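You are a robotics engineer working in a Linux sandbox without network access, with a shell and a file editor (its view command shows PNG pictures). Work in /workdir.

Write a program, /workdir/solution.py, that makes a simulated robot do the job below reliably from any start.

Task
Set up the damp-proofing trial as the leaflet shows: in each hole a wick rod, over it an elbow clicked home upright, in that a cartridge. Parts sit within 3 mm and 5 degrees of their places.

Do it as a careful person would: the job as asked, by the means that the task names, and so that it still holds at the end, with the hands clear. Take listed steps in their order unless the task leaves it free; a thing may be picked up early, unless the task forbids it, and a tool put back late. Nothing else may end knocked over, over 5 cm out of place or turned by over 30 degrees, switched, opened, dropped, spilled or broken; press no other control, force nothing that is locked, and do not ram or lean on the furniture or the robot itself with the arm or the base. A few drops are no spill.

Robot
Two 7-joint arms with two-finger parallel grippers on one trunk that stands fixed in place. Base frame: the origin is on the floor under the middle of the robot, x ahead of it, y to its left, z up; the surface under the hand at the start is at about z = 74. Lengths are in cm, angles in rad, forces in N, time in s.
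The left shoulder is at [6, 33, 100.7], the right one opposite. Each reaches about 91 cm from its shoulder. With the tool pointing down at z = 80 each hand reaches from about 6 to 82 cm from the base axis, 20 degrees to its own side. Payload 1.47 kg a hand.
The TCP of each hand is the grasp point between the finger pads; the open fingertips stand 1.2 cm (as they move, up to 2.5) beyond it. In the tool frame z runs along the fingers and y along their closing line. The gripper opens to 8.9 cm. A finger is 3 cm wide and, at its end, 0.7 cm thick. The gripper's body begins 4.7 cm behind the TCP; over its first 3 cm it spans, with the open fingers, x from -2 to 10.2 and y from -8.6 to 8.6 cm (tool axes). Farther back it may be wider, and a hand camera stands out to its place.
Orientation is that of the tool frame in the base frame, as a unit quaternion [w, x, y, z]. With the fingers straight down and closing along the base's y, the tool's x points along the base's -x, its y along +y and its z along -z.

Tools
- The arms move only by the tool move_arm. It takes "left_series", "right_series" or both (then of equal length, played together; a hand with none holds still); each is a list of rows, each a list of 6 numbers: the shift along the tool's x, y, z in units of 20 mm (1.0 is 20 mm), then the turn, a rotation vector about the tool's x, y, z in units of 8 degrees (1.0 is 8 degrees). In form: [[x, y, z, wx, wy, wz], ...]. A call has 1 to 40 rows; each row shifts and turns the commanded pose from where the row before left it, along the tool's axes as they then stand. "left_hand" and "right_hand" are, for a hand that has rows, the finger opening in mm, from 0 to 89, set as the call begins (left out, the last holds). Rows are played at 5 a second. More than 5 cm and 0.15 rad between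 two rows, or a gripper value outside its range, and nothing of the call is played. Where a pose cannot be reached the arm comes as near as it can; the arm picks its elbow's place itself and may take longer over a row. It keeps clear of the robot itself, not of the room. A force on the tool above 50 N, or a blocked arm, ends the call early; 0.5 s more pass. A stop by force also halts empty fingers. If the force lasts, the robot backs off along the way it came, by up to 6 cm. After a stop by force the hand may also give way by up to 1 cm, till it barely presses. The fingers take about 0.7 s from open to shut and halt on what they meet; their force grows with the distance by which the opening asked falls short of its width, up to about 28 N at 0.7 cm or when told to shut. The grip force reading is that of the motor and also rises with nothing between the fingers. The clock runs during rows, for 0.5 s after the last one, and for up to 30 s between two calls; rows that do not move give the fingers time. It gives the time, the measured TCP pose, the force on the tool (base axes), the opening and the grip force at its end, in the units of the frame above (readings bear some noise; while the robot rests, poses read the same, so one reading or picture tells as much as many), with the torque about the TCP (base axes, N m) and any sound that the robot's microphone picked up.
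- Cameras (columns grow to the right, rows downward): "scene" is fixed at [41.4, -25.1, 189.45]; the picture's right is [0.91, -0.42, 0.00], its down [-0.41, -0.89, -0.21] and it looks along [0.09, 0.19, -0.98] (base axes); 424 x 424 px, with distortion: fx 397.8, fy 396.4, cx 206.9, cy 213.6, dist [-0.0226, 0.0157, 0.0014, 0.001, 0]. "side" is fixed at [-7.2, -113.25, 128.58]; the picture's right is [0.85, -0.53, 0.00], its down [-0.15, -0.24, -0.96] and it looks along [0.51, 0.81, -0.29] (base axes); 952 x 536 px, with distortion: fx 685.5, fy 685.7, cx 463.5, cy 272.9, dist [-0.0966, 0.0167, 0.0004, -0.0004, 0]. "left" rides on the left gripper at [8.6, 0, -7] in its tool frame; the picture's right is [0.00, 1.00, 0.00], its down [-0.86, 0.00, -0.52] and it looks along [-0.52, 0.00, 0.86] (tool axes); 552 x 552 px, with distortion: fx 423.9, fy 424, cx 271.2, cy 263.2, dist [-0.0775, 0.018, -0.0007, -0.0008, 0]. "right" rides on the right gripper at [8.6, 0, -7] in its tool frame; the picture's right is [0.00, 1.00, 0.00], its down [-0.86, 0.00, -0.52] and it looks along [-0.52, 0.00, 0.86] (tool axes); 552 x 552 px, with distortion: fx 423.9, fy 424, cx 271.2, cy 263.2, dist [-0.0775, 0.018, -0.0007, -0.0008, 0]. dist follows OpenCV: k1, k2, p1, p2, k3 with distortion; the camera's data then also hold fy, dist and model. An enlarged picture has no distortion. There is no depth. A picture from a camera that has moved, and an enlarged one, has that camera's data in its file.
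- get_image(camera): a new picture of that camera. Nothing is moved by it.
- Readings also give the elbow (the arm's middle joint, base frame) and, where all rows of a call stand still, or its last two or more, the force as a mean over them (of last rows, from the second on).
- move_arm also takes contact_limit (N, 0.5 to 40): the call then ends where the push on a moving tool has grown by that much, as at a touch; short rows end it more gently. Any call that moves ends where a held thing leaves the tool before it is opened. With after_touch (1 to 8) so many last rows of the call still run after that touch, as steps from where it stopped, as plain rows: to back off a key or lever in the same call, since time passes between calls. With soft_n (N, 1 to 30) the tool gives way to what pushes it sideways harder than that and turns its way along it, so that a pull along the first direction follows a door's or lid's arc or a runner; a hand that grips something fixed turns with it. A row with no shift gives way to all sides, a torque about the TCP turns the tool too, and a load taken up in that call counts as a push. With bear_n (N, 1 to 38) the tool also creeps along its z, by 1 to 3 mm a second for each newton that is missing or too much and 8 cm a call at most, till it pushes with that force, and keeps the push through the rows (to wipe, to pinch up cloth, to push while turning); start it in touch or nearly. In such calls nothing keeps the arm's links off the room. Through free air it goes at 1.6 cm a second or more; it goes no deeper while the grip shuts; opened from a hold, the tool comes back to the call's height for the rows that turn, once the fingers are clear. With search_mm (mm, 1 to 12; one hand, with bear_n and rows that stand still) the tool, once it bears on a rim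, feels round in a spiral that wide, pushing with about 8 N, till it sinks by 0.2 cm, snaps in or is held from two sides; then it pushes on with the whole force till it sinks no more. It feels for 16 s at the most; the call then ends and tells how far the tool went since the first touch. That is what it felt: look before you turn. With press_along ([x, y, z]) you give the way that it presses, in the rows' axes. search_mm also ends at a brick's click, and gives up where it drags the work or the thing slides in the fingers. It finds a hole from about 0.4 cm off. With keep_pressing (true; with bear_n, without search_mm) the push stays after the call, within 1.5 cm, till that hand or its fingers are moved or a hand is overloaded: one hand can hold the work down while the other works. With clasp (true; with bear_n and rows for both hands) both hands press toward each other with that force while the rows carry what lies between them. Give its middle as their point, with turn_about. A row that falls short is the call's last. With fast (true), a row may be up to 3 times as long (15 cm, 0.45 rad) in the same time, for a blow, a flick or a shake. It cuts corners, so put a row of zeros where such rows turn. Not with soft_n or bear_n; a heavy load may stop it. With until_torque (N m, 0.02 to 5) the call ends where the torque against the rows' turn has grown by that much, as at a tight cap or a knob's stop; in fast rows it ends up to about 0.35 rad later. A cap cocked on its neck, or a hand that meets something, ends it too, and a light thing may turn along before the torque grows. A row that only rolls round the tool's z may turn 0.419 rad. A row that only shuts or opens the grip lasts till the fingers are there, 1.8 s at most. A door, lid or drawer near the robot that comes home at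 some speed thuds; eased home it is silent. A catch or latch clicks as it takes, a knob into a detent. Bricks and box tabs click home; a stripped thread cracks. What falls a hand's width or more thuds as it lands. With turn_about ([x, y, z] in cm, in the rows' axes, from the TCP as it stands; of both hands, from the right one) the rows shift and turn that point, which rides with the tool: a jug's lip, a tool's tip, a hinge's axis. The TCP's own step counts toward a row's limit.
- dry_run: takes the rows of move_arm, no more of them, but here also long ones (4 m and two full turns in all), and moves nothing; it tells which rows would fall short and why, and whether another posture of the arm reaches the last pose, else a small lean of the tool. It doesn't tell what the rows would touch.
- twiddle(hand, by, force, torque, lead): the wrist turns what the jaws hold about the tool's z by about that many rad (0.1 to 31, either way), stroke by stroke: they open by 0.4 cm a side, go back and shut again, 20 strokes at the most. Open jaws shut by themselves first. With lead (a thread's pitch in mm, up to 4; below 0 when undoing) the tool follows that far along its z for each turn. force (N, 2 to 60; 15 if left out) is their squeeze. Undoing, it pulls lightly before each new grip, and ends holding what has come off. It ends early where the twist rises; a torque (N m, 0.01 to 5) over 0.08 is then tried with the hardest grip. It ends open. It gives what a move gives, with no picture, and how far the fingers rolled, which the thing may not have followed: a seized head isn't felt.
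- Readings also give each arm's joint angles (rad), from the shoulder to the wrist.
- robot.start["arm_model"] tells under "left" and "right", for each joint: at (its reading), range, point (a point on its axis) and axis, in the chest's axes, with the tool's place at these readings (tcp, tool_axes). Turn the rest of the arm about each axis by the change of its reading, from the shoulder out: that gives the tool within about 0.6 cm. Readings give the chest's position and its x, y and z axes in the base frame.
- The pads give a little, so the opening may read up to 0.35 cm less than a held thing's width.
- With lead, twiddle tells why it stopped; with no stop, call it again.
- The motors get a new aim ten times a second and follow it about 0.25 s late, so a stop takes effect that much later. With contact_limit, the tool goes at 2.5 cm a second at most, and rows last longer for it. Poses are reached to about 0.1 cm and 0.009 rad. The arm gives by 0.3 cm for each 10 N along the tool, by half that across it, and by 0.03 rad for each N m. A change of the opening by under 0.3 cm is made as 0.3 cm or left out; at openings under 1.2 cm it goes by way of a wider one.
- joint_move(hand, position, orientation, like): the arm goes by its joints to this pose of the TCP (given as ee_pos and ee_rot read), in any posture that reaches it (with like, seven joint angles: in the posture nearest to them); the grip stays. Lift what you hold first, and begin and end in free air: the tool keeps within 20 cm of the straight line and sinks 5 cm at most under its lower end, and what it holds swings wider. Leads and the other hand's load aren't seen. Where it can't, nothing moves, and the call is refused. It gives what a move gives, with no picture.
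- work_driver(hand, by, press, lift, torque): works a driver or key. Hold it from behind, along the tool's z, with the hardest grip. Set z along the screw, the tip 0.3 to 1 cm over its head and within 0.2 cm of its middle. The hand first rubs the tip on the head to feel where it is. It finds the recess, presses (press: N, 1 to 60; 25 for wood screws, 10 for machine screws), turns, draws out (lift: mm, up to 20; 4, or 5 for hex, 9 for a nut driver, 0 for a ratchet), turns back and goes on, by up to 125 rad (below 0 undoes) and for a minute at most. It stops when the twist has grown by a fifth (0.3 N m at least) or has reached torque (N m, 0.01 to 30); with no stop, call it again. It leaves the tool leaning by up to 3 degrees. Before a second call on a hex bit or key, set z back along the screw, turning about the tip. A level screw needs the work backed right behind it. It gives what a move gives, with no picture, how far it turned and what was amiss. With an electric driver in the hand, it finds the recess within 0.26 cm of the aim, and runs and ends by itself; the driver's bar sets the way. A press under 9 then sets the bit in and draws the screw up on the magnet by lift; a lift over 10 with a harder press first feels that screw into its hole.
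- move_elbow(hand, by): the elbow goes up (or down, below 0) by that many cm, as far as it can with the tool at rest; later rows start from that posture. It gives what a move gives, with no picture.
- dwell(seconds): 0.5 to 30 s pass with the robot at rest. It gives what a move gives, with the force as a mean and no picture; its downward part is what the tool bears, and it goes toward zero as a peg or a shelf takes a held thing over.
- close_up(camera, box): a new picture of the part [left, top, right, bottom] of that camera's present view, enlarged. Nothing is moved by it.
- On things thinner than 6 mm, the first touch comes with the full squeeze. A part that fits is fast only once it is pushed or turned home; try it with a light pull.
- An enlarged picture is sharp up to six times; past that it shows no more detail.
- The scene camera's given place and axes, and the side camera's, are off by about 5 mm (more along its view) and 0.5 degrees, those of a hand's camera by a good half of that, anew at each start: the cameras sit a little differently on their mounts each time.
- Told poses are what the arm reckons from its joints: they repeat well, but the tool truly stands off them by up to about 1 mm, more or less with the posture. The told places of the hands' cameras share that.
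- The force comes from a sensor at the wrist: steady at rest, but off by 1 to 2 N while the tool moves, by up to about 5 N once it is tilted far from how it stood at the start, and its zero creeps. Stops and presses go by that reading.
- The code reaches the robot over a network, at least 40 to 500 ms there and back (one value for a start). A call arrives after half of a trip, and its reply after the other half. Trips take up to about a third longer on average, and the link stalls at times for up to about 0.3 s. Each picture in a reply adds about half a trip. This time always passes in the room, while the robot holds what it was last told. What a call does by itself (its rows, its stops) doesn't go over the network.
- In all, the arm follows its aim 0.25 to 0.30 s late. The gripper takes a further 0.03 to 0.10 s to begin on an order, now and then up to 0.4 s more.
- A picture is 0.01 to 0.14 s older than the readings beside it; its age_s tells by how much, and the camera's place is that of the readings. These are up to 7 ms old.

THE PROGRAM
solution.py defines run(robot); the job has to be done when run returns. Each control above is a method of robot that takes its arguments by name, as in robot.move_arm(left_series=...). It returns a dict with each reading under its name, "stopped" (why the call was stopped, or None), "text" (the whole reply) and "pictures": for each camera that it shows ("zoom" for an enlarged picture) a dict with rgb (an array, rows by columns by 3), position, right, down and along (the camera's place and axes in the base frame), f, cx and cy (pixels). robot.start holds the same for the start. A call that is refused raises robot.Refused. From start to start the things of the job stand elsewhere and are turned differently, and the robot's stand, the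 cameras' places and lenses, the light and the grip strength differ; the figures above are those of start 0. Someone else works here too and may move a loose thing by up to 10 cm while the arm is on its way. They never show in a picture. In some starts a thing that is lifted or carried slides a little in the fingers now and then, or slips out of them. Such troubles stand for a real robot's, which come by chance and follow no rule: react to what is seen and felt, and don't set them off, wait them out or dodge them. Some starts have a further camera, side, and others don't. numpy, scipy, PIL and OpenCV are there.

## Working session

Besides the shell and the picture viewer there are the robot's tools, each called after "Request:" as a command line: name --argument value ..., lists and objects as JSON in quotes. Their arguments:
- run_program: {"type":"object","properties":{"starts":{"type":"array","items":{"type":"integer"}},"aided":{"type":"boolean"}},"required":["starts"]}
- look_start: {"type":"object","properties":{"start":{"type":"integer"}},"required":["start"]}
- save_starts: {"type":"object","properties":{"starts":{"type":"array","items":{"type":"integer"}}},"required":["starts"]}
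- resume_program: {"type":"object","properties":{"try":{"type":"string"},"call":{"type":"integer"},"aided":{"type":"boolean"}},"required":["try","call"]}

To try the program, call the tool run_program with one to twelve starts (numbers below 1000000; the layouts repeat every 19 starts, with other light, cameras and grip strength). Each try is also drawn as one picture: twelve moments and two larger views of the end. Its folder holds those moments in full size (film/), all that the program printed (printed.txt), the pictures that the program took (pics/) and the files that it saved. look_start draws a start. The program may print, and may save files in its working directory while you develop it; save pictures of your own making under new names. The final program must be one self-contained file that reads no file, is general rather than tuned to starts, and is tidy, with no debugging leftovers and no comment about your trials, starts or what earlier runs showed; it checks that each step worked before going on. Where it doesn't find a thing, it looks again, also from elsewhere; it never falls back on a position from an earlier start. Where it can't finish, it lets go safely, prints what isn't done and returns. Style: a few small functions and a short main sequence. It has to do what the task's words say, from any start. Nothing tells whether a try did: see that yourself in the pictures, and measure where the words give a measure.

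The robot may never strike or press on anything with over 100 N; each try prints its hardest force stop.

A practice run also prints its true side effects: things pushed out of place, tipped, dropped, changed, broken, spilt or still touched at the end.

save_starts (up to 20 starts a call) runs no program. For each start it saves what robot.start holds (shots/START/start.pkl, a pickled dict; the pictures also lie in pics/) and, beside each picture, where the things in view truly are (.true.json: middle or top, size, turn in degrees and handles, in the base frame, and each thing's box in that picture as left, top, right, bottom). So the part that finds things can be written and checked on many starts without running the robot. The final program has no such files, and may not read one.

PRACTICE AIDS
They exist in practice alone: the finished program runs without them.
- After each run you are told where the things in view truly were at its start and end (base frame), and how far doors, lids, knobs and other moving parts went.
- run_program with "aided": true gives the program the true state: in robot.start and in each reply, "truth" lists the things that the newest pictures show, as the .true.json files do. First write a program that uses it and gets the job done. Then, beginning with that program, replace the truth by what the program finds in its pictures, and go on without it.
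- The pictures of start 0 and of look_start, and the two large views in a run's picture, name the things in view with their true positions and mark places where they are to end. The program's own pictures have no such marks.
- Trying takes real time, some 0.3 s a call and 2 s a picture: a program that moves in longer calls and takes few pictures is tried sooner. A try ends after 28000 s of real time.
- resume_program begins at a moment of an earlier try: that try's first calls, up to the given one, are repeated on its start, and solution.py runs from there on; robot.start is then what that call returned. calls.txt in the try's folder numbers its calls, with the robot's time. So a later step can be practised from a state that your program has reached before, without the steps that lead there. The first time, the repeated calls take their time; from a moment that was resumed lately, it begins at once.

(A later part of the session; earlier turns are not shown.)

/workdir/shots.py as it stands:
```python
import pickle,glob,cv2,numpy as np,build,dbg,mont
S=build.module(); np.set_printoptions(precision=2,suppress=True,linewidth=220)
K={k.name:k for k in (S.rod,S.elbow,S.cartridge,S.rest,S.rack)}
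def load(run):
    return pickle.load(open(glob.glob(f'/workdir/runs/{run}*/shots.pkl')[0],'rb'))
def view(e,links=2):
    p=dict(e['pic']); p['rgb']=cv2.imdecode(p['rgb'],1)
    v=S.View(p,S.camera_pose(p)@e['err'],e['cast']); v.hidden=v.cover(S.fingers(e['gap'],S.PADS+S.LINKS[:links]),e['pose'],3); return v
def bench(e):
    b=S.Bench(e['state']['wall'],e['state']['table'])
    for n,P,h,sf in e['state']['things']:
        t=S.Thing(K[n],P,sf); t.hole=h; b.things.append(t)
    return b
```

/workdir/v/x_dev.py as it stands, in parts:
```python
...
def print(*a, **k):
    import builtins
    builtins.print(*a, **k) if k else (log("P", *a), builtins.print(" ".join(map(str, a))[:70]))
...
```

Request:
run_program --starts '[3,7,8,9,13,14,15,16,17,18]' --aided true

```text
start 3: the program ran to its end; ended at 248 s after 132 calls; force stops 0; side effects: none; picture: runs/019_start3/film.png
truly, at the start (base frame, cm): wick rod middle [45.6, 12.4, 76.0], turned -92.0 degrees; fluid cartridge middle [55.8, 6.8, 81.2], turned 33.0 degrees; wick rod middle [45.4, 7.9, 76.0], turned -92.0 degrees; fluid cartridge middle [46.2, -14.4, 81.2], turned 8.0 degrees; wick rod middle [45.2, 3.5, 76.0], turned -92.0 degrees; fluid cartridge middle [53.5, -11.4, 81.2], turned -6.0 degrees; wick rod middle [45.1, -1.0, 76.0], turned -92.0 degrees; fluid cartridge middle [44.6, -31.9, 81.2], turned 90.0 degrees; wick rod middle [44.9, -5.5, 76.0], turned -92.0 degrees; fluid cartridge middle [65.7, -17.4, 81.2], turned 33.0 degrees; feed elbow middle [50.8, 58.6, 76.5], turned -60.0 degrees; feed elbow middle [40.5, 49.4, 76.5], turned -116.0 degrees; feed elbow middle [40.8, 36.3, 76.5], turned -103.0 degrees; feed elbow middle [64.6, 54.5, 76.5], turned -77.0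 degrees; feed elbow middle [60.1, 44.4, 76.5], turned -76.0 degrees; cartridge block middle [54.0, -23.0, 75.4], turned -90.0 degrees
truly, at the end (base frame, cm): wick rod middle [45.6, 12.4, 76.0], turned -92.0 degrees; fluid cartridge middle [78.7, 46.9, 81.2], turned 78.0 degrees; wick rod middle [45.4, 7.9, 76.0], turned -92.0 degrees; fluid cartridge middle [65.1, -32.1, 76.1], turned -70.0 degrees; wick rod middle [52.1, 22.9, 74.6], turned -90.0 degrees; fluid cartridge middle [79.1, -20.9, 81.2], turned -21.0 degrees; wick rod middle [63.8, 33.0, 80.9], turned -90.0 degrees; fluid cartridge middle [44.6, -31.9, 81.2], turned 90.0 degrees; wick rod middle [44.9, -5.5, 76.0], turned -92.0 degrees; fluid cartridge middle [65.7, -17.4, 81.2], turned 33.0 degrees; feed elbow middle [50.8, 58.6, 76.5], turned -60.0 degrees; feed elbow middle [40.5, 49.4, 76.5], turned -116.0 degrees; feed elbow middle [40.8, 36.3, 76.5], turned -103.0 degrees; feed elbow middle [64.6, 54.5, 76.5], turned -77.0 degrees; feed elbow middle [60.1, 44.4, 76.5], turned -76.0 degrees
Setback: stopped in row 14 (right hand): the held thing left the tool;
Setback: the wick rod has slid too far in the fingers
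Stopped (the wick rod cannot be put down). Not done: wick rod 4, wick

start 7: the program ran to its end; ended at 1035 s after 539 calls; force stops 0; side effects: none; picture: runs/019_start7/film.png
truly, at the start (base frame, cm): wick rod middle [35.8, 13.7, 76.0], turned -72.0 degrees; fluid cartridge middle [29.0, -31.3, 81.2], turned 14.0 degrees; wick rod middle [37.2, 9.4, 76.0], turned -72.0 degrees; fluid cartridge middle [66.4, -5.4, 81.2], turned -33.0 degrees; wick rod middle [38.6, 5.3, 76.0], turned -72.0 degrees; fluid cartridge middle [32.1, -16.7, 81.2], turned -84.0 degrees; wick rod middle [39.9, 1.0, 76.0], turned -72.0 degrees; fluid cartridge middle [78.7, -28.2, 81.2], turned 1.0 degrees; wick rod middle [41.3, -3.3, 76.0], turned -72.0 degrees; fluid cartridge middle [39.6, -19.7, 81.2], turned -178.0 degrees; feed elbow middle [30.5, 44.6, 76.5], turned -116.0 degrees; feed elbow middle [42.5, 27.5, 76.5], turned -87.0 degrees; feed elbow middle [32.2, 35.4, 76.5], turned -113.0 degrees; feed elbow middle [55.8, 35.7, 76.5], turned -94.0 degrees; feed elbow middle [46.6, 36.3, 76.5], turned -83.0 degrees; wick rest middle [38.6, 5.2, 74.9], turned -72.0 degrees
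truly, at the end (base frame, cm): wick rod middle [53.8, 23.0, 80.9], turned -90.0 degrees; fluid cartridge middle [46.3, 13.0, 89.5], turned 59.0 degrees; wick rod middle [53.8, 13.0, 80.9], turned -90.0 degrees; fluid cartridge middle [46.5, 23.1, 89.5], turned -16.0 degrees; wick rod middle [53.8, -17.0, 80.9], turned -90.0 degrees; fluid cartridge middle [46.3, -7.0, 89.4], turned -69.0 degrees; wick rod middle [53.8, 3.0, 80.9], turned -90.0 degrees; fluid cartridge middle [46.3, -17.0, 89.5], turned 31.0 degrees; wick rod middle [53.8, -7.0, 80.9], turned -90.0 degrees; fluid cartridge middle [46.3, 3.0, 89.5], turned -163.0 degrees; feed elbow middle [48.5, 3.0, 82.3], turned -90.0 degrees; feed elbow middle [48.5, 23.0, 82.3], turned -90.0 degrees; feed elbow middle [48.5, -7.0, 82.3], turned -90.0 degrees; feed elbow middle [48.5, -17.0, 82.3], turned -90.0 degrees; feed elbow middle [48.5, 13.0, 82.3], turned -90.0 degrees
Setback: stopped in row 13 (right hand): the held thing left the tool;
Setback: stopped in row 5 (right hand): the held thing left the tool;

start 8: the program ran to its end; ended at 225 s after 118 calls; force stops 0; side effects: none; picture: runs/019_start8/film.png
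truly, at the start (base frame, cm): wick rod middle [35.9, 6.6, 76.0], turned -82.0 degrees; fluid cartridge middle [65.8, -49.3, 81.2], turned -50.0 degrees; wick rod middle [36.5, 2.2, 76.0], turned -82.0 degrees; fluid cartridge middle [72.6, -30.4, 81.2], turned 55.0 degrees; wick rod middle [37.1, -2.2, 76.0], turned -82.0 degrees; fluid cartridge middle [48.7, -7.2, 81.2], turned -47.0 degrees; wick rod middle [37.8, -6.6, 76.0], turned -82.0 degrees; fluid cartridge middle [46.8, -50.3, 81.2], turned -140.0 degrees; wick rod middle [38.5, -11.1, 76.0], turned -82.0 degrees; fluid cartridge middle [35.3, -47.7, 81.2], turned -11.0 degrees; feed elbow middle [46.1, 40.0, 76.5], turned -63.0 degrees; feed elbow middle [35.6, 30.4, 76.5], turned -104.0 degrees; feed elbow middle [39.9, 17.4, 76.5], turned -114.0 degrees; feed elbow middle [50.0, 33.0, 76.5], turned -89.0 degrees; feed elbow middle [49.2, 19.1, 76.5], turned -79.0 degrees; wick rest middle [37.2, -2.2, 74.9], turned -82.0 degrees
truly, at the end (base frame, cm): wick rod middle [58.8, 18.0, 80.9], turned -90.0 degrees; fluid cartridge middle [65.8, -49.3, 81.2], turned -50.0 degrees; wick rod middle [58.8, 8.0, 80.9], turned -90.0 degrees; fluid cartridge middle [72.6, -30.4, 81.2], turned 55.0 degrees; wick rod middle [47.8, -2.1, 74.6], turned -90.0 degrees; fluid cartridge middle [67.7, 31.7, 81.2], turned -2.0 degrees; wick rod middle [37.8, -6.6, 76.0], turned -82.0 degrees; fluid cartridge middle [46.8, -50.3, 81.2], turned -140.0 degrees; wick rod middle [38.4, -11.1, 76.0], turned -82.0 degrees; fluid cartridge middle [35.3, -47.7, 81.2], turned -11.0 degrees; feed elbow middle [46.1, 40.0, 76.5], turned -63.0 degrees; feed elbow middle [35.6, 30.4, 76.5], turned -104.0 degrees; feed elbow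 middle [39.9, 17.4, 76.5], turned -114.0 degrees; feed elbow middle [50.0, 33.0, 76.5], turned -89.0 degrees; feed elbow middle [49.1, 18.5, 76.5], turned -77.0 degrees
Setback: the wick rod has slid too far in the fingers
Stopped (the wick rod cannot be put down). Not done: wick rod 3, wick

start 9: the program ran to its end; ended at 1112 s after 581 calls; force stops 0; side effects: none; picture: runs/019_start9/film.png
truly, at the start (base frame, cm): wick rod middle [43.5, 33.3, 76.0], turned -101.0 degrees; fluid cartridge middle [59.5, -36.1, 81.2], turned 6.0 degrees; wick rod middle [42.7, 28.9, 76.0], turned -101.0 degrees; fluid cartridge middle [52.5, -5.1, 81.2], turned 9.0 degrees; wick rod middle [41.8, 24.6, 76.0], turned -101.0 degrees; fluid cartridge middle [46.5, -34.6, 81.2], turned 1.0 degrees; wick rod middle [41.0, 20.2, 76.0], turned -101.0 degrees; fluid cartridge middle [61.6, -17.5, 81.2], turned 31.0 degrees; wick rod middle [40.1, 15.8, 76.0], turned -101.0 degrees; fluid cartridge middle [41.5, -13.9, 81.2], turned 171.0 degrees; feed elbow middle [54.6, 54.3, 76.5], turned -98.0 degrees; feed elbow middle [43.5, 48.0, 76.5], turned -120.0 degrees; feed elbow middle [41.5, 40.7, 76.5], turned -72.0 degrees; feed elbow middle [63.0, 45.4, 76.5], turned -60.0 degrees; feed elbow middle [54.9, 37.8, 76.5], turned -100.0 degrees; wick rest middle [41.8, 24.6, 74.9], turned -101.0 degrees
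truly, at the end (base frame, cm): wick rod middle [63.8, 33.0, 80.9], turned -90.0 degrees; fluid cartridge middle [59.5, -36.1, 81.2], turned 6.0 degrees; wick rod middle [63.8, 13.0, 80.9], turned 90.0 degrees; fluid cartridge middle [78.7, -21.2, 81.2], turned -6.0 degrees; wick rod middle [63.8, -7.0, 80.9], turned -90.0 degrees; fluid cartridge middle [56.3, 33.0, 89.5], turned 61.0 degrees; wick rod middle [63.8, 3.0, 80.9], turned -90.0 degrees; fluid cartridge middle [61.6, -17.5, 81.2], turned 31.0 degrees; wick rod middle [63.8, 23.0, 80.9], turned -90.0 degrees; fluid cartridge middle [70.8, -35.2, 81.2], turned 141.0 degrees; feed elbow middle [58.5, 3.0, 82.3], turned -90.0 degrees; feed elbow middle [58.5, 13.0, 82.3], turned -90.0 degrees; feed elbow middle [58.5, 23.0, 82.3], turned -90.0 degrees; feed elbow middle [58.5, -7.0, 82.3], turned -90.0 degrees; feed elbow middle [58.5, 33.0, 82.3], turned -90.0 degrees
Setback: a part has gone from its place
Setback: a part has gone from its place
Setback: a part has gone from its place
Setback: a part has gone from its place
Setback: a part has gone from its place
Setback: a part has gone from its place
Setback: a part has gone from its place
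Setback: a part has gone from its place
Setback: a part has gone from its place
Setback: a part has gone from its place
Setback: a part has gone from its place
Setback: a part has gone from its place
Setback: a part has gone from its place
Setback: a part has gone from its place
Setback: a part has gone from its place
Setback: a part has gone from its place
Stopped (too many setbacks). Not done: cartridge 4, cartridge 3, cartr

start 13: the program ran to its end; ended at 878 s after 528 calls; force stops 0; side effects: none; picture: runs/019_start13/film.png
truly, at the start (base frame, cm): wick rod middle [29.6, 9.6, 76.0], turned -90.0 degrees; fluid cartridge middle [43.6, -4.4, 81.2], turned 113.0 degrees; wick rod middle [29.6, 5.1, 76.0], turned -90.0 degrees; fluid cartridge middle [37.8, -32.8, 81.2], turned -166.0 degrees; wick rod middle [29.6, 0.7, 76.0], turned -90.0 degrees; fluid cartridge middle [62.6, -31.1, 81.2], turned 53.0 degrees; wick rod middle [29.6, -3.8, 76.0], turned -90.0 degrees; fluid cartridge middle [62.3, -17.6, 81.2], turned -89.0 degrees; wick rod middle [29.6, -8.3, 76.0], turned -90.0 degrees; fluid cartridge middle [39.7, 9.0, 81.2], turned 72.0 degrees; feed elbow middle [38.0, 58.7, 76.5], turned -82.0 degrees; feed elbow middle [27.7, 46.3, 76.5], turned -66.0 degrees; feed elbow middle [38.7, 27.7, 76.5], turned -55.0 degrees; feed elbow middle [29.8, 36.1, 76.5], turned -113.0 degrees; feed elbow middle [49.4, 46.0, 76.5], turned -92.0 degrees; wick rest middle [29.6, 0.7, 74.9], turned -90.0 degrees
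truly, at the end (base frame, cm): wick rod middle [48.8, 33.0, 80.9], turned -90.0 degrees; fluid cartridge middle [41.4, 3.0, 89.5], turned 113.0 degrees; wick rod middle [48.8, 23.0, 80.9], turned -90.0 degrees; fluid cartridge middle [41.4, 13.0, 89.5], turned -121.0 degrees; wick rod middle [48.8, 13.0, 80.9], turned -90.0 degrees; fluid cartridge middle [41.3, -7.0, 89.4], turned 83.0 degrees; wick rod middle [48.8, 3.0, 80.9], turned -90.0 degrees; fluid cartridge middle [41.4, 23.0, 89.5], turned -44.0 degrees; wick rod middle [48.8, -7.0, 80.9], turned -90.0 degrees; fluid cartridge middle [41.6, 33.0, 89.5], turned 118.0 degrees; feed elbow middle [43.5, 13.0, 82.3], turned -90.0 degrees; feed elbow middle [43.5, 3.0, 82.3], turned -90.0 degrees; feed elbow middle [43.5, 33.0, 82.3], turned -90.0 degrees; feed elbow middle [43.5, 23.0, 82.3], turned -90.0 degrees; feed elbow middle [43.5, -7.0, 82.3], turned -90.0 degrees

start 14: the program ran to its end; ended at 874 s after 528 calls; force stops 0; side effects: none; picture: runs/019_start14/film.png
truly, at the start (base frame, cm): wick rod middle [44.8, 18.9, 76.0], turned -83.0 degrees; fluid cartridge middle [44.4, -47.7, 81.2], turned -142.0 degrees; wick rod middle [45.3, 14.4, 76.0], turned -83.0 degrees; fluid cartridge middle [53.4, -24.1, 81.2], turned 71.0 degrees; wick rod middle [45.8, 10.1, 76.0], turned -83.0 degrees; fluid cartridge middle [70.7, -30.8, 81.2], turned -109.0 degrees; wick rod middle [46.4, 5.6, 76.0], turned -83.0 degrees; fluid cartridge middle [51.8, -9.3, 81.2], turned 76.0 degrees; wick rod middle [46.9, 1.2, 76.0], turned -83.0 degrees; fluid cartridge middle [46.0, -21.6, 81.2], turned -99.0 degrees; feed elbow middle [38.5, 40.1, 76.5], turned -105.0 degrees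; feed elbow middle [35.8, 32.2, 76.5], turned -96.0 degrees; feed elbow middle [34.7, 24.6, 76.5], turned -64.0 degrees; feed elbow middle [51.1, 35.2, 76.5], turned -94.0 degrees; feed elbow middle [48.1, 25.8, 76.5], turned -101.0 degrees; wick rest middle [45.8, 10.0, 74.9], turned -83.0 degrees
truly, at the end (base frame, cm): wick rod middle [58.8, -22.0, 80.9], turned -90.0 degrees; fluid cartridge middle [51.3, 8.0, 89.5], turned -82.0 degrees; wick rod middle [58.8, -12.0, 80.9], turned -90.0 degrees; fluid cartridge middle [51.3, -2.0, 89.5], turned 100.0 degrees; wick rod middle [58.8, -2.0, 80.9], turned -90.0 degrees; fluid cartridge middle [51.3, 18.0, 89.5], turned -64.0 degrees; wick rod middle [58.8, 18.0, 80.9], turned -90.0 degrees; fluid cartridge middle [51.3, -22.0, 89.4], turned 61.0 degrees; wick rod middle [58.8, 8.0, 80.9], turned -90.0 degrees; fluid cartridge middle [51.3, -12.0, 89.5], turned -84.0 degrees; feed elbow middle [53.5, -2.0, 82.3], turned -90.0 degrees; feed elbow middle [53.5, -22.0, 82.3], turned -90.0 degrees; feed elbow middle [53.5, 8.0, 82.3], turned -90.0 degrees; feed elbow middle [53.5, -12.0, 82.3], turned -90.0 degrees; feed elbow middle [53.5, 18.0, 82.3], turned -90.0 degrees

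start 15: the program ran to its end; ended at 1128 s after 654 calls; force stops 0; side effects: none; picture: runs/019_start15/film.png
truly, at the start (base frame, cm): wick rod middle [39.6, 22.3, 76.0], turned -84.0 degrees; fluid cartridge middle [44.9, -13.5, 81.2], turned 114.0 degrees; wick rod middle [40.1, 17.8, 76.0], turned -84.0 degrees; fluid cartridge middle [65.3, -14.4, 81.2], turned 138.0 degrees; wick rod middle [40.6, 13.5, 76.0], turned -84.0 degrees; fluid cartridge middle [49.6, -46.0, 81.2], turned -85.0 degrees; wick rod middle [41.1, 9.0, 76.0], turned -84.0 degrees; fluid cartridge middle [32.6, -18.7, 81.2], turned 33.0 degrees; wick rod middle [41.5, 4.5, 76.0], turned -84.0 degrees; fluid cartridge middle [40.8, -45.3, 81.2], turned 43.0 degrees; feed elbow middle [37.3, 45.1, 76.5], turned -102.0 degrees; feed elbow middle [31.6, 36.6, 76.5], turned -87.0 degrees; feed elbow middle [32.0, 31.5, 76.5], turned -79.0 degrees; feed elbow middle [48.0, 42.1, 76.5], turned -68.0 degrees; feed elbow middle [49.2, 34.8, 76.5], turned -69.0 degrees; wick rest middle [40.6, 13.4, 74.9], turned -84.0 degrees
truly, at the end (base frame, cm): wick rod middle [53.8, -17.0, 80.9], turned -90.0 degrees; fluid cartridge middle [46.3, -17.1, 89.5], turned 100.0 degrees; wick rod middle [53.8, -7.0, 80.9], turned -90.0 degrees; fluid cartridge middle [46.2, 22.9, 89.5], turned -179.0 degrees; wick rod middle [53.8, 3.0, 80.9], turned -90.0 degrees; fluid cartridge middle [46.3, -7.0, 89.5], turned -40.0 degrees; wick rod middle [53.8, 23.0, 80.9], turned -90.0 degrees; fluid cartridge middle [46.3, 12.9, 89.5], turned 51.0 degrees; wick rod middle [53.8, 13.0, 80.9], turned -90.0 degrees; fluid cartridge middle [46.4, 3.0, 89.5], turned 103.0 degrees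; feed elbow middle [48.5, 13.0, 82.3], turned -90.0 degrees; feed elbow middle [48.5, -7.0, 82.3], turned -90.0 degrees; feed elbow middle [48.5, 3.0, 82.3], turned -90.0 degrees; feed elbow middle [48.5, 23.0, 82.3], turned -90.0 degrees; feed elbow middle [48.5, -17.0, 82.3], turned -90.0 degrees
Setback: no room at the wick rod
Setback: the elbow is not where it was
Setback: the elbow is not where it was
Setback: stopped in row 1 (left hand): the held thing left the tool; t

start 16: the program ran to its end; ended at 1043 s after 570 calls; force stops 0; side effects: none; picture: runs/019_start16/film.png
truly, at the start (base frame, cm): wick rod middle [38.6, 19.7, 76.0], turned -102.0 degrees; fluid cartridge middle [50.1, -17.5, 81.2], turned -179.0 degrees; wick rod middle [37.6, 15.3, 76.0], turned -102.0 degrees; fluid cartridge middle [46.8, -36.2, 81.2], turned -112.0 degrees; wick rod middle [36.7, 11.1, 76.0], turned -102.0 degrees; fluid cartridge middle [37.6, -16.5, 81.2], turned 157.0 degrees; wick rod middle [35.7, 6.7, 76.0], turned -102.0 degrees; fluid cartridge middle [49.6, -6.7, 81.2], turned -92.0 degrees; wick rod middle [34.8, 2.3, 76.0], turned -102.0 degrees; fluid cartridge middle [54.7, -37.8, 81.2], turned -103.0 degrees; feed elbow middle [37.6, 48.9, 76.5], turned -98.0 degrees; feed elbow middle [37.6, 28.4, 76.5], turned -84.0 degrees; feed elbow middle [48.9, 30.3, 76.5], turned -70.0 degrees; feed elbow middle [59.4, 41.4, 76.5], turned -67.0 degrees; feed elbow middle [44.4, 40.3, 76.5], turned -69.0 degrees; cartridge block middle [49.0, -28.0, 75.4], turned -90.0 degrees
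truly, at the end (base frame, cm): wick rod middle [58.8, -12.0, 80.9], turned -90.0 degrees; fluid cartridge middle [51.2, -2.0, 89.5], turned -164.0 degrees; wick rod middle [58.8, -2.0, 80.9], turned -90.0 degrees; fluid cartridge middle [51.2, 17.9, 89.5], turned -52.0 degrees; wick rod middle [58.8, 8.0, 80.9], turned 90.0 degrees; fluid cartridge middle [51.2, -12.1, 89.5], turned 158.0 degrees; wick rod middle [58.8, 18.0, 80.9], turned -90.0 degrees; fluid cartridge middle [51.2, 28.0, 89.5], turned -77.0 degrees; wick rod middle [58.8, 28.0, 80.9], turned -90.0 degrees; fluid cartridge middle [51.3, 7.9, 89.5], turned -58.0 degrees; feed elbow middle [53.5, -2.0, 82.3], turned -90.0 degrees; feed elbow middle [53.5, 18.0, 82.3], turned -90.0 degrees; feed elbow middle [53.5, 28.0, 82.3], turned -90.0 degrees; feed elbow middle [53.5, -12.0, 82.3], turned -90.0 degrees; feed elbow middle [53.5, 8.0, 82.3], turned -90.0 degrees
Setback: no room at the wick rod
Setback: no room at the wick rod
Setback: no room at the wick rod

start 17: the program ran to its end; ended at 175 s after 86 calls; force stops 0; side effects: none; picture: runs/019_start17/film.png
truly, at the start (base frame, cm): wick rod middle [46.7, 21.5, 76.0], turned -109.0 degrees; fluid cartridge middle [58.2, -37.0, 81.2], turned 31.0 degrees; wick rod middle [45.2, 17.2, 76.0], turned -109.0 degrees; fluid cartridge middle [45.9, -40.4, 81.2], turned -29.0 degrees; wick rod middle [43.8, 13.1, 76.0], turned -109.0 degrees; fluid cartridge middle [55.6, -4.8, 81.2], turned 103.0 degrees; wick rod middle [42.4, 8.8, 76.0], turned -109.0 degrees; fluid cartridge middle [51.8, -15.9, 81.2], turned -48.0 degrees; wick rod middle [40.9, 4.5, 76.0], turned -109.0 degrees; fluid cartridge middle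 [74.4, -31.7, 81.2], turned -13.0 degrees; feed elbow middle [53.9, 56.6, 76.5], turned -84.0 degrees; feed elbow middle [41.8, 46.1, 76.5], turned -103.0 degrees; feed elbow middle [41.2, 34.4, 76.5], turned -78.0 degrees; feed elbow middle [57.8, 46.9, 76.5], turned -60.0 degrees; feed elbow middle [54.2, 38.6, 76.5], turned -110.0 degrees; wick rest middle [43.8, 13.0, 74.9], turned -109.0 degrees
truly, at the end (base frame, cm): wick rod middle [46.7, 21.6, 76.0], turned -109.0 degrees; fluid cartridge middle [58.2, -37.0, 81.2], turned 31.0 degrees; wick rod middle [45.3, 17.4, 76.0], turned -109.0 degrees; fluid cartridge middle [45.9, -40.4, 81.2], turned -29.0 degrees; wick rod middle [43.8, 13.1, 76.0], turned -109.0 degrees; fluid cartridge middle [79.0, -26.2, 81.2], turned 73.0 degrees; wick rod middle [42.4, 8.8, 76.0], turned -109.0 degrees; fluid cartridge middle [69.2, -42.2, 81.2], turned -78.0 degrees; wick rod middle [52.8, 27.9, 74.6], turned -90.0 degrees; fluid cartridge middle [74.4, -31.7, 81.2], turned -13.0 degrees; feed elbow middle [53.9, 56.6, 76.5], turned -84.0 degrees; feed elbow middle [41.8, 46.1, 76.5], turned -103.0 degrees; feed elbow middle [41.2, 34.4, 76.5], turned -78.0 degrees; feed elbow middle [57.8, 46.9, 76.5], turned -60.0 degrees; feed elbow middle [54.2, 38.6, 76.5], turned -110.0 degrees
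Setback: the wick rod has slid too far in the fingers
Stopped (the wick rod cannot be put down). Not done: wick rod 5, wick

start 18: the program ran to its end; ended at 878 s after 565 calls; force stops 0; side effects: none; picture: runs/019_start18/film.png
truly, at the start (base frame, cm): wick rod middle [40.0, 9.2, 76.0], turned -98.0 degrees; fluid cartridge middle [53.4, -49.1, 81.2], turned -71.0 degrees; wick rod middle [39.4, 4.7, 76.0], turned -98.0 degrees; fluid cartridge middle [36.4, -20.9, 81.2], turned -113.0 degrees; wick rod middle [38.8, 0.4, 76.0], turned -98.0 degrees; fluid cartridge middle [74.7, -33.3, 81.2], turned -105.0 degrees; wick rod middle [38.2, -4.1, 76.0], turned -98.0 degrees; fluid cartridge middle [46.1, -50.6, 81.2], turned 33.0 degrees; wick rod middle [37.6, -8.5, 76.0], turned -98.0 degrees; fluid cartridge middle [34.3, -28.5, 81.2], turned -96.0 degrees; feed elbow middle [40.9, 42.4, 76.5], turned -103.0 degrees; feed elbow middle [35.7, 35.3, 76.5], turned -82.0 degrees; feed elbow middle [45.4, 18.9, 76.5], turned -111.0 degrees; feed elbow middle [52.1, 35.6, 76.5], turned -86.0 degrees; feed elbow middle [50.8, 27.5, 76.5], turned -78.0 degrees; cartridge block middle [49.0, -38.0, 75.4], turned -90.0 degrees
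truly, at the end (base frame, cm): wick rod middle [58.8, -22.0, 80.9], turned -90.0 degrees; fluid cartridge middle [51.4, 8.0, 89.5], turned -11.0 degrees; wick rod middle [58.8, -12.0, 80.9], turned -90.0 degrees; fluid cartridge middle [51.5, -22.0, 89.6], turned -114.0 degrees; wick rod middle [58.8, 18.0, 80.9], turned -90.0 degrees; fluid cartridge middle [51.4, 18.0, 89.5], turned -60.0 degrees; wick rod middle [58.8, 8.0, 80.9], turned -90.0 degrees; fluid cartridge middle [51.3, -2.0, 89.4], turned 93.0 degrees; wick rod middle [58.8, -2.0, 80.9], turned -90.0 degrees; fluid cartridge middle [51.3, -11.9, 89.5], turned -81.0 degrees; feed elbow middle [53.5, -12.0, 82.3], turned -90.0 degrees; feed elbow middle [53.5, -2.0, 82.3], turned -90.0 degrees; feed elbow middle [53.5, 18.0, 82.3], turned -90.0 degrees; feed elbow middle [53.5, 8.0, 82.3], turned -90.0 degrees; feed elbow middle [53.5, -22.0, 82.3], turned -90.0 degrees
Setback: the elbow is not where it was
Setback: the elbow is not where it was
```

```bash
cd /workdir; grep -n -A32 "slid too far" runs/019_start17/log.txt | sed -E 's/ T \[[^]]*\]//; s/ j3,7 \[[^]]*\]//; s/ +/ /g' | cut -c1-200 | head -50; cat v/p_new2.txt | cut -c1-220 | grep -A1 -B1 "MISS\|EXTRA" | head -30
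```

```text
81:! feed: the wick rod has slid too far in the fingers
82:! deliver: the wick rod has slid too far in the fingers
83:P Setback: the wick rod has slid too far in the fingers
84-> set_down
85-! set_down: no place to put the wick rod down
86-> set_down
87-! set_down: no place to put the wick rod down
88-> set_down
89-! set_down: no place to put the wick rod down
90-P Stopped (the wick rod cannot be put down). Not done: wick rod 5, wick rod 4, wick rod 3, wick rod 2, wick rod 1, elbow 5, elbow 4, elbow 3, elbow 2, elbow 1, cartridge 5, cartridge 4, cartridge 3
91- #82 t168 l 15 [52.19 27.92 76.63] [-0.1 4.1 -0.3] F [0. 0.1 0. ] g 1.16 nd): the force on the tool changed by as much as was asked; 
92- #83 t170 l 3 [52.19 27.91 76.62] [-0.1 4. -0.2] F [ 0.1 0.3 -0.1] g 3.16 
93- #85 t173 l 15 [52.2 27.95 96.89] [-0.1 4.1 -0.2] F [ 0.2 0.5 -0.6] g 3.16 
94- #86 t175 l J [ 23.95 50.06 111.99] [89.8 0. 0. ] F [0.5 0.3 0.1] g 3.16 
95-END t175 real 214 cpu 26
21 [55.86  2.99] -0.03 [-27. -65.] [48. 64.] {'wick rod': [0.2, 0.6], 'cartridge': [0.21, 0], 'elbow': [0.12, 1.0], 'wick rest': [0.3, 0], 'rack': [0.14, 0]} 11.6
     MISS fluid cartridge [68.4, -9.2, 81.2]
22 [60.83 12.93] 0.1 [-27. -65.] [48. 64.] {'wick rod': [0.39, 0.3], 'cartridge': [0.19, 0], 'elbow': [0.15, 0.4], 'wick rest': [0.24, 0], 'rack': [0.69, 0]} 17.0
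--
29 [60.87 17.94] -0.07 [-27. -65.] [48. 60.] {'wick rod': [0.06, 0.1], 'cartridge': [0.31, 0], 'elbow': [0.1, 1.7], 'wick rest': [0.22, 0], 'rack': [0.71, 0]} 30.1
     MISS fluid cartridge [76.1, 3.1, 81.2]
30 [45.85 -2.06] 0.06 [-27. -65.] [48. 64.] {'wick rod': [0.13, 0.1], 'cartridge': [0.13, 0], 'elbow': [0.09, 0.8], 'rack': [0.07, 0], 'wick rest': [0.07, 0]} 37.7
     MISS leaflet [80.7, -2.5, 99.3]
31 [50.86 12.93] 0.29 [-27. -65.] [48. 64.] {'wick rod': [0.17, 0.4], 'cartridge': [0.15, 0], 'elbow': [0.14, 0.4], 'wick rest': [0.16, 0], 'rack': [0.18, 0]} 20.3
```

```bash
cd /workdir && for s in 7 13 18 14 15 16; do echo "--- $s"; grep -E "^> (inspect|regrip|wall)" runs/019_start$s/log.txt | grep -v "regrip True" | sed -E 's/ +/ /g; s/ yaw.*//' | cut -c1-170; done
```

```text
--- 7
> wall left [50.86 3.05 74.02] [0.06 0.04 0.1 ] False
> inspect off [ 0.14 0.01 -0.06] [-0.29 0.73 0. ] est-true [-0.07 0.13 -0.07] axis [0.01 0. 1. ] true [46.4, 22.9, 89.5]
> wall right [50.92 2.99 73.92] [-0.01 0. -0.01] False
> inspect off [ 0.13 -0.05 0.07] [-0.49 0.7 -0. ] est-true [ 0.11 -0.05 -0.06] axis [0.01 0.01 1. ] true [46.3, 13.0, 89.5]
> inspect off [ 0.11 -0.02 0.07] [-0.06 0.29 -0. ] est-true [ 0.09 -0.02 -0.06] axis [0.01 0. 1. ] true [46.3, 3.0, 89.5]
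> inspect off [ 0.12 -0.02 0.05] [ 0.25 0.24 -0. ] est-true [ 0.09 -0.03 0.02] axis [ 0. -0. 1.] true [46.3, -7.0, 89.4]
> inspect off [0.11 0.04 0.08] [ 0.02 0.32 -0. ] est-true [ 0.08 0.03 -0.04] axis [ 0.01 -0. 1. ] true [46.3, -17.0, 89.5]
--- 13
> wall left [45.8 12.95 74.04] [ 0.04 0.05 -0.18] False
> inspect off [ 0.18 -0.09 -0.05] [ 0.61 -1.29 -0. ] est-true [ 0.21 -0.14 -0.05] axis [-0.02 -0.01 1. ] true [41.2, 33.0, 89.5]
> wall right [46.01 12.93 74.04] [ 0. -0.01 0.02] False
> inspect off [-0.08 0.03 -0.01] [-0.4 0.67 -0. ] est-true [-0.13 -0.04 -0.03] axis [0.01 0.01 1. ] true [41.4, 23.0, 89.5]
> inspect off [-0.01 0.15 0.05] [0.26 1.34 0. ] est-true [-0.05 0.08 0.03] axis [ 0.02 -0. 1. ] true [41.4, 13.0, 89.5]
> inspect off [-0.1 0.11 0.05] [-0.4 0.66 -0. ] est-true [-0.14 0.04 0.03] axis [0.01 0.01 1. ] true [41.4, 3.0, 89.5]
> inspect off [-0.07 0.01 0.03] [-0.28 0.02 -0. ] est-true [-0.01 -0.06 0.11] axis [0. 0. 1.] true [41.3, -7.0, 89.4]
--- 18
> wall left [55.89 -2.02 73.94] [ 0.04 0.04 -0. ] False
> wall right [55.96 -1.98 73.99] [ 0.08 0.01 -0.03] False
> inspect off [-0.04 -0.05 -0.09] [-0.11 0.27 0. ] est-true [-0.11 -0.04 -0.12] axis [0.01 0. 1. ] true [51.4, 18.0, 89.5]
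> inspect off [-0.03 -0.07 -0.07] [-0.02 0.58 0. ] est-true [-0.11 -0.06 -0.12] axis [ 0.01 -0. 1. ] true [51.4, 8.0, 89.5]
> inspect off [-0.1 -0.01 0.02] [0.14 0.02 0. ] est-true [-0.08 -0. 0.07] axis [ 0. -0. 1.] true [51.3, -2.0, 89.4]
> inspect off [-0.04 0.1 0.01] [-1.09 -0.08 0. ] est-true [-0.02 0. -0.06] axis [-0. 0.02 1. ] true [51.3, -11.9, 89.5]
> inspect off [-0.16 0.02 0.24] [-0.84 -2.38 -0. ] est-true [-0.26 0.03 0.06] axis [-0.04 0.01 1. ] true [51.4, -22.0, 89.6]
> inspect off [ 0.14 -0.09 0.11] [0.36 2.52 0. ] est-true [-0.15 -0.08 -0.07] axis [ 0.04 -0.01 1. ] true [51.6, -22.0, 89.6]
> inspect off [-0.14 -0.09 0.29] [ 0.04 -1.8 -0. ] est-true [-0.13 -0.08 0.11] axis [-0.03 -0. 1. ] true [51.3, -22.0, 89.6]
> inspect off [ 0.13 -0.1 0.11] [0.34 2.16 0. ] est-true [-0.06 -0.09 -0.07] axis [ 0.04 -0.01 1. ] true [51.5, -22.0, 89.6]
> inspect off [-0.16 -0.03 0.19] [-0.67 -2.61 -0. ] est-true [-0.25 -0.02 0.01] axis [-0.05 0.01 1. ] true [51.4, -22.0, 89.6]
--- 14
> wall left [56. -2.04 73.96] [-0.05 0.02 0.05] False
> wall right [55.96 -2.11 73.97] [-0.08 0.02 -0.18] False
> inspect off [-0.05 -0.01 0. ] [ 0.19 0.63 -0. ] est-true [ 0.04 -0.08 -0.11] axis [ 0.01 -0. 1. ] true [51.3, 18.0, 89.5]
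> inspect off [-0.01 -0.01 -0.01] [ 0.46 0.35 -0. ] est-true [ 0.04 -0.07 -0.1 ] axis [ 0.01 -0.01 1. ] true [51.3, 8.0, 89.5]
> inspect off [-0.04 -0.03 0. ] [ 0.56 -0.09 -0. ] est-true [-0.02 -0.1 -0.08] axis [-0. -0.01 1. ] true [51.3, -2.0, 89.5]
> inspect off [ 0.04 -0.02 0.03] [ 0.31 0.29 -0. ] est-true [ 0.03 -0.08 -0.04] axis [ 0.01 -0. 1. ] true [51.3, -12.0, 89.5]
> inspect off [ 0.03 0.01 -0.04] [ 0.36 -0.19 0. ] est-true [-0.01 -0.06 0.01] axis [-0. -0. 1.] true [51.3, -22.0, 89.4]
--- 15
> wall left [50.9 2.97 73.99] [-0.07 0.07 -0.06] False
> wall right [50.89 2.9 73.97] [-0.02 0.04 0.08] False
> inspect off [-0.13 0.1 0.01] [ 0.74 -0.56 -0. ] est-true [-0.11 0.1 -0.07] axis [-0.01 -0.01 1. ] true [46.2, 22.9, 89.5]
> inspect off [-0.01 0.17 0.03] [ 0.21 -0.1 -0. ] est-true [-0.08 0.17 -0.05] axis [-0. -0. 1.] true [46.3, 12.9, 89.5]
> inspect off [0.05 0.21 0.03] [-0.2 0.8 -0. ] est-true [-0.1 0.11 -0.05] axis [0.01 0. 1. ] true [46.4, 3.0, 89.5]
> inspect off [-0.02 0.25 0.08] [-0.06 -0.66 0. ] est-true [-0.06 0.15 0.01] axis [-0.01 0. 1. ] true [46.3, -7.0, 89.5]
> inspect off [-0.1 0.01 0.03] [ 0.23 -0.1 -0. ] est-true [-0.13 0.02 -0.04] axis [-0. -0. 1.] true [46.3, -17.1, 89.5]
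--- 16
> wall left [55.86 7.92 73.99] [-0.01 0.05 -0.19] False
> wall right [55.93 7.93 73.84] [-0.1 0.07 0.01] False
> inspect off [0.02 0.03 0.09] [-0.32 0.18 0. ] est-true [ 0.11 -0.01 -0.15] axis [0. 0.01 1. ] true [51.2, 28.0, 89.5]
> inspect off [0.05 0.05 0.05] [ 0.7 -0.44 -0. ] est-true [ 0.14 0.1 -0.17] axis [-0.01 -0.01 1. ] true [51.2, 17.9, 89.5]
> inspect off [0.04 0.07 0.08] [ 0.44 -0.16 -0. ] est-true [ 0.04 0.13 -0.13] axis [-0. -0.01 1. ] true [51.3, 7.9, 89.5]
> inspect off [0.07 0.07 0.07] [ 0.6 -0.77 0. ] est-true [ 0.16 0.03 -0.11] axis [-0.01 -0.01 1. ] true [51.2, -2.0, 89.5]
> inspect off [-0.01 0. 0.03] [ 0.93 -1.24 0. ] est-true [ 0.08 0.06 -0.14] axis [-0.02 -0.01 1. ] true [51.2, -12.1, 89.5]
```

```bash
cd /workdir && python3 - <<'E'
from shots import *
for run,y in (('019_start13',33),('019_start7',23),('019_start18',-22)):
    E=load(run); last=None; print(run)
    for i,e in enumerate(E):
        T=[(t['name'][:5],t['centre'],t['tilt'],t.get('foot_top_z')) for t in e['truth'] or [] if t['name'] in('fluid cartridge','feed elbow') and abs(t['centre'][1]-y)<1 and t['centre'][2]>82]
        if len(T)>1 and T!=last: print('  ',i,e['n'],e['why'],e['arm'],e['pose'][:3,3].round(),T); last=T
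print([t for t in E[-1]['truth'] if t['name']=='fluid cartridge'][0])
E
grep -n -B3 -A45 "^== .*cartridge.*-> 4" runs/019_start13/log.txt | tail -32 | sed -E 's/ j3,7 \[[^]]*\]//; s/ +/ /g' | cut -c1-170
```

```text
019_start13
   47 381 gauge_grip left [ 41.  33. 101.] [('fluid', [41.1, 32.9, 94.9], 1, [87.7, 102.2]), ('feed ', [43.5, 33.0, 82.3], 90, [79.8, 84.9])]
   48 394 inspect left [41. 33. 99.] [('fluid', [41.2, 33.0, 89.5], 1, [82.2, 96.7]), ('feed ', [43.5, 33.0, 82.3], 90, [79.8, 84.9])]
   49 402 gauge_wall right [38. 28. 87.] [('fluid', [41.4, 33.0, 89.5], 1, [82.2, 96.8]), ('feed ', [43.5, 33.0, 82.4], 90, [79.8, 84.9])]
   50 405 gauge_wall right [38. 13. 87.] [('fluid', [41.6, 33.0, 89.5], 3, [82.1, 96.9]), ('feed ', [43.5, 33.0, 82.3], 90, [79.8, 84.9])]
019_start7
   44 358 gauge_grip left [ 46.  23. 101.] [('fluid', [46.3, 23.0, 95.0], 0, [87.7, 102.2]), ('feed ', [48.5, 23.0, 82.3], 90, [79.8, 84.9])]
   45 372 inspect left [45. 23. 99.] [('fluid', [46.4, 22.9, 89.5], 1, [82.2, 96.7]), ('feed ', [48.5, 23.0, 82.3], 90, [79.8, 84.9])]
   46 380 gauge_wall right [43. 18. 87.] [('fluid', [46.6, 23.1, 89.5], 3, [82.1, 96.9]), ('feed ', [48.5, 23.0, 82.3], 90, [79.8, 84.9])]
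   47 383 gauge_wall right [43.  3. 87.] [('fluid', [46.5, 23.1, 89.5], 3, [82.1, 96.9]), ('feed ', [48.5, 23.0, 82.3], 90, [79.8, 84.9])]
019_start18
   67 505 gauge_grip right [ 51. -22. 101.] [('fluid', [51.4, -21.9, 94.9], 0, [87.7, 102.2]), ('feed ', [53.5, -22.0, 82.3], 90, [79.8, 84.9])]
   68 519 inspect right [ 51. -22.  99.] [('fluid', [51.4, -22.0, 89.6], 1, [82.3, 97.0]), ('feed ', [53.5, -22.0, 82.3], 90, [79.8, 84.9])]
   69 528 inspect right [ 51. -22.  99.] [('fluid', [51.6, -22.0, 89.6], 3, [82.3, 97.0]), ('feed ', [53.5, -22.0, 82.3], 90, [79.8, 84.9])]
   70 537 inspect right [ 51. -22.  99.] [('fluid', [51.3, -22.0, 89.6], 1, [82.3, 96.9]), ('feed ', [53.5, -22.0, 82.3], 90, [79.8, 84.9])]
   71 546 inspect right [ 51. -22.  99.] [('fluid', [51.5, -22.0, 89.6], 2, [82.3, 97.0]), ('feed ', [53.5, -22.0, 82.3], 90, [79.8, 84.9])]
   72 555 inspect right [ 51. -22.  99.] [('fluid', [51.4, -22.0, 89.6], 1, [82.3, 96.9]), ('feed ', [53.5, -22.0, 82.3], 90, [79.8, 84.9])]
{'name': 'fluid cartridge', 'centre': [51.4, 8.0, 89.5], 'size': [4.2, 4.2, 14.5], 'yaw': -11.0, 'tilt': 1, 'foot_top_z': [82.2, 96.8]}
413- #381 shot 47 gauge_grip
414-> grip shift [-0.02 0.1 0.05] turn [-0.01 0.16 -0. ] est-true [ 0.14 -0.06 0.02] axis [-0.01 0. 1. ] true [41.1, 32.9, 94.9] yaw 117.0 tilt 1 ft [87.7, 102.2]
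415- #382 t664 l 1 [ 41.2 33.13 100.72] [-150.1 0.1 -0. ] F [ 0.6 0.9 -2.4] T [-0.09 0.13 -0.01] g 4.17 
416- #383 t667 l 14 [41.31 32.99 97.12] [-150.2 -0.4 0.5] F [ 1.2 -0.9 -0.3] T [-0.11 0.06 -0.02] g 4.17 nd): the force on the tool changed by as much as was asked; 
417- #384 t668 l 3 [41.36 32.95 97.11] [-150.1 0. 0.1] F [ 1.8 -0.2 5.1] T [-0.21 -0.07 -0.01] g 4.17 
418- #385 t669 l 3 [41.45 32.95 96.87] [-150.1 0.1 -0.1] F [ 0.3 -0.3 10.3] T [-0.08 0.17 0. ] g 4.17 
419- #386 t670 l 3 [41.46 32.89 96.34] [-150.1 -0.1 -0.2] F [ 0.7 0.9 10.3] T [-0.04 0.13 0.01] g 4.17 
420- #387 t672 l 3 [41.47 32.91 95.79] [-150.1 -0.1 -0.2] F [1. 0.6 9.8] T [0.01 0.1 0. ] g 4.17 
421- #388 t673 l 2 [41.47 32.93 95.43] [-150.1 -0. -0.1] F [ 0.5 0.1 10. ] T [-0.11 0.06 -0.01] g 4.17 
422- #389 t674 l 2 [41.5 32.93 95.21] [-150.1 -0. -0.1] F [ 0.6 -0.1 11.8] T [-0.07 0.13 0. ] g 4.17 
423- #390 t675 l 2 [41.54 32.93 95.21] [-150.1 0.1 -0.3] F [-3.1 1.5 18.4] T [-0.06 0.33 0.01] g 4.17 
424- #391 t675 l 1 [41.27 32.99 95.16] [-150.1 -0.5 0.5] F [ 4.7 -0.9 -4.1] T [-0.31 -0.25 -0.02] g 4.17 
425-> press left -0.05 True 
426- #392 t677 l 3 [41.2 33.04 95.19] [-150.1 0.1 0.1] F [ 0.9 0.1 -0.4] T [-0.01 0.15 0. ] g 6.19 
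427- #393 t678 l 3 [41.23 32.99 99.24] [-150.1 0. 0.1] F [ 0.9 0.8 -0.5] T [-0.12 0.13 -0.02] g 6.19 
428- #394 shot 48 inspect
429-> inspect off [ 0.18 -0.09 -0.05] [ 0.61 -1.29 -0. ] est-true [ 0.21 -0.14 -0.05] axis [-0.02 -0.01 1. ] true [41.2, 33.0, 89.5] yaw 117.0 tilt 1 ft [82.2, 96.7]
430- #396 t681 l 7 [ 41.22 32.92 104.6 ] [-150. 0.1 0.1] F [ 1. 0.5 -0.6] T [-0.07 0.14 -0.01] g 6.19 
431- #397 t684 l J [ 24.03 50.03 112.03] [89.8 0.1 -0.2] F [ 1.1 0.3 -0.6] T [-0.03 0.15 -0.01] g 6.19 
432- #398 t688 r J [ 36.91 26.07 104.99] [ 0.2 15.1 -0. ] F [ 1. 0.8 -0.3] T [-0.11 0.11 -0.03] g 6.19 
433- #399 t690 r 3 [ 36.83 26.14 104.92] [ 0.2 15.1 -0. ] F [ 1.1 0.7 -0.1] T [-0.09 0.13 -0.04] g 8.89 
434- #401 t694 r 14 [37.69 27.94 86.86] [ 0.3 14.9 -0. ] F [-1.6 0.3 0.4] T [-0.09 0.14 0.07] g 8.89 
435- #402 shot 49 gauge_wall
436- #404 t698 r 17 [37.96 12.93 86.95] [ 0.2 15.1 -0. ] F [ 1.2 0.9 -0.4] T [-0.12 0.14 -0.04] g 8.89 
437- #405 shot 50 gauge_wall
438- #407 t701 r 9 [38. -2.09 86.91] [ 0.2 15.1 -0. ] F [ 1.3 0.9 -0.4] T [-0.13 0.15 -0.04] g 8.89 
439- #408 shot 51 gauge_wall
440-> wall right [46.01 12.93 74.04] [ 0. -0.01 0.02] False
441-== t701 real 682 right cartridge at [ 62.4 -17.66 81.24] -> 3 grip 2 [-150. -15. 0.] [-104.6 -15. -0. ] open 6.2 6.2
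442- #410 t704 r 13 [ 37.97 -2.1 104.12] [ 0.2 15.1 -0.1] F [ 1.1 0.7 -0.4] T [-0.1 0.12 -0.03] g 8.89 
443- #411 t707 r J [ 60.53 -18.76 104.11] [-149.8 -15. -0.1] F [ 0.9 0.8 -0.2] T [-0.11 0.12 0. ] g 8.89 
444- #412 t708 r 3 [ 60.57 -18.77 104.11] [-149.9 -15. -0.1] F [ 1.1 0.9 -0.4] T [-0.12 0.13 0. ] g 6.19 
```

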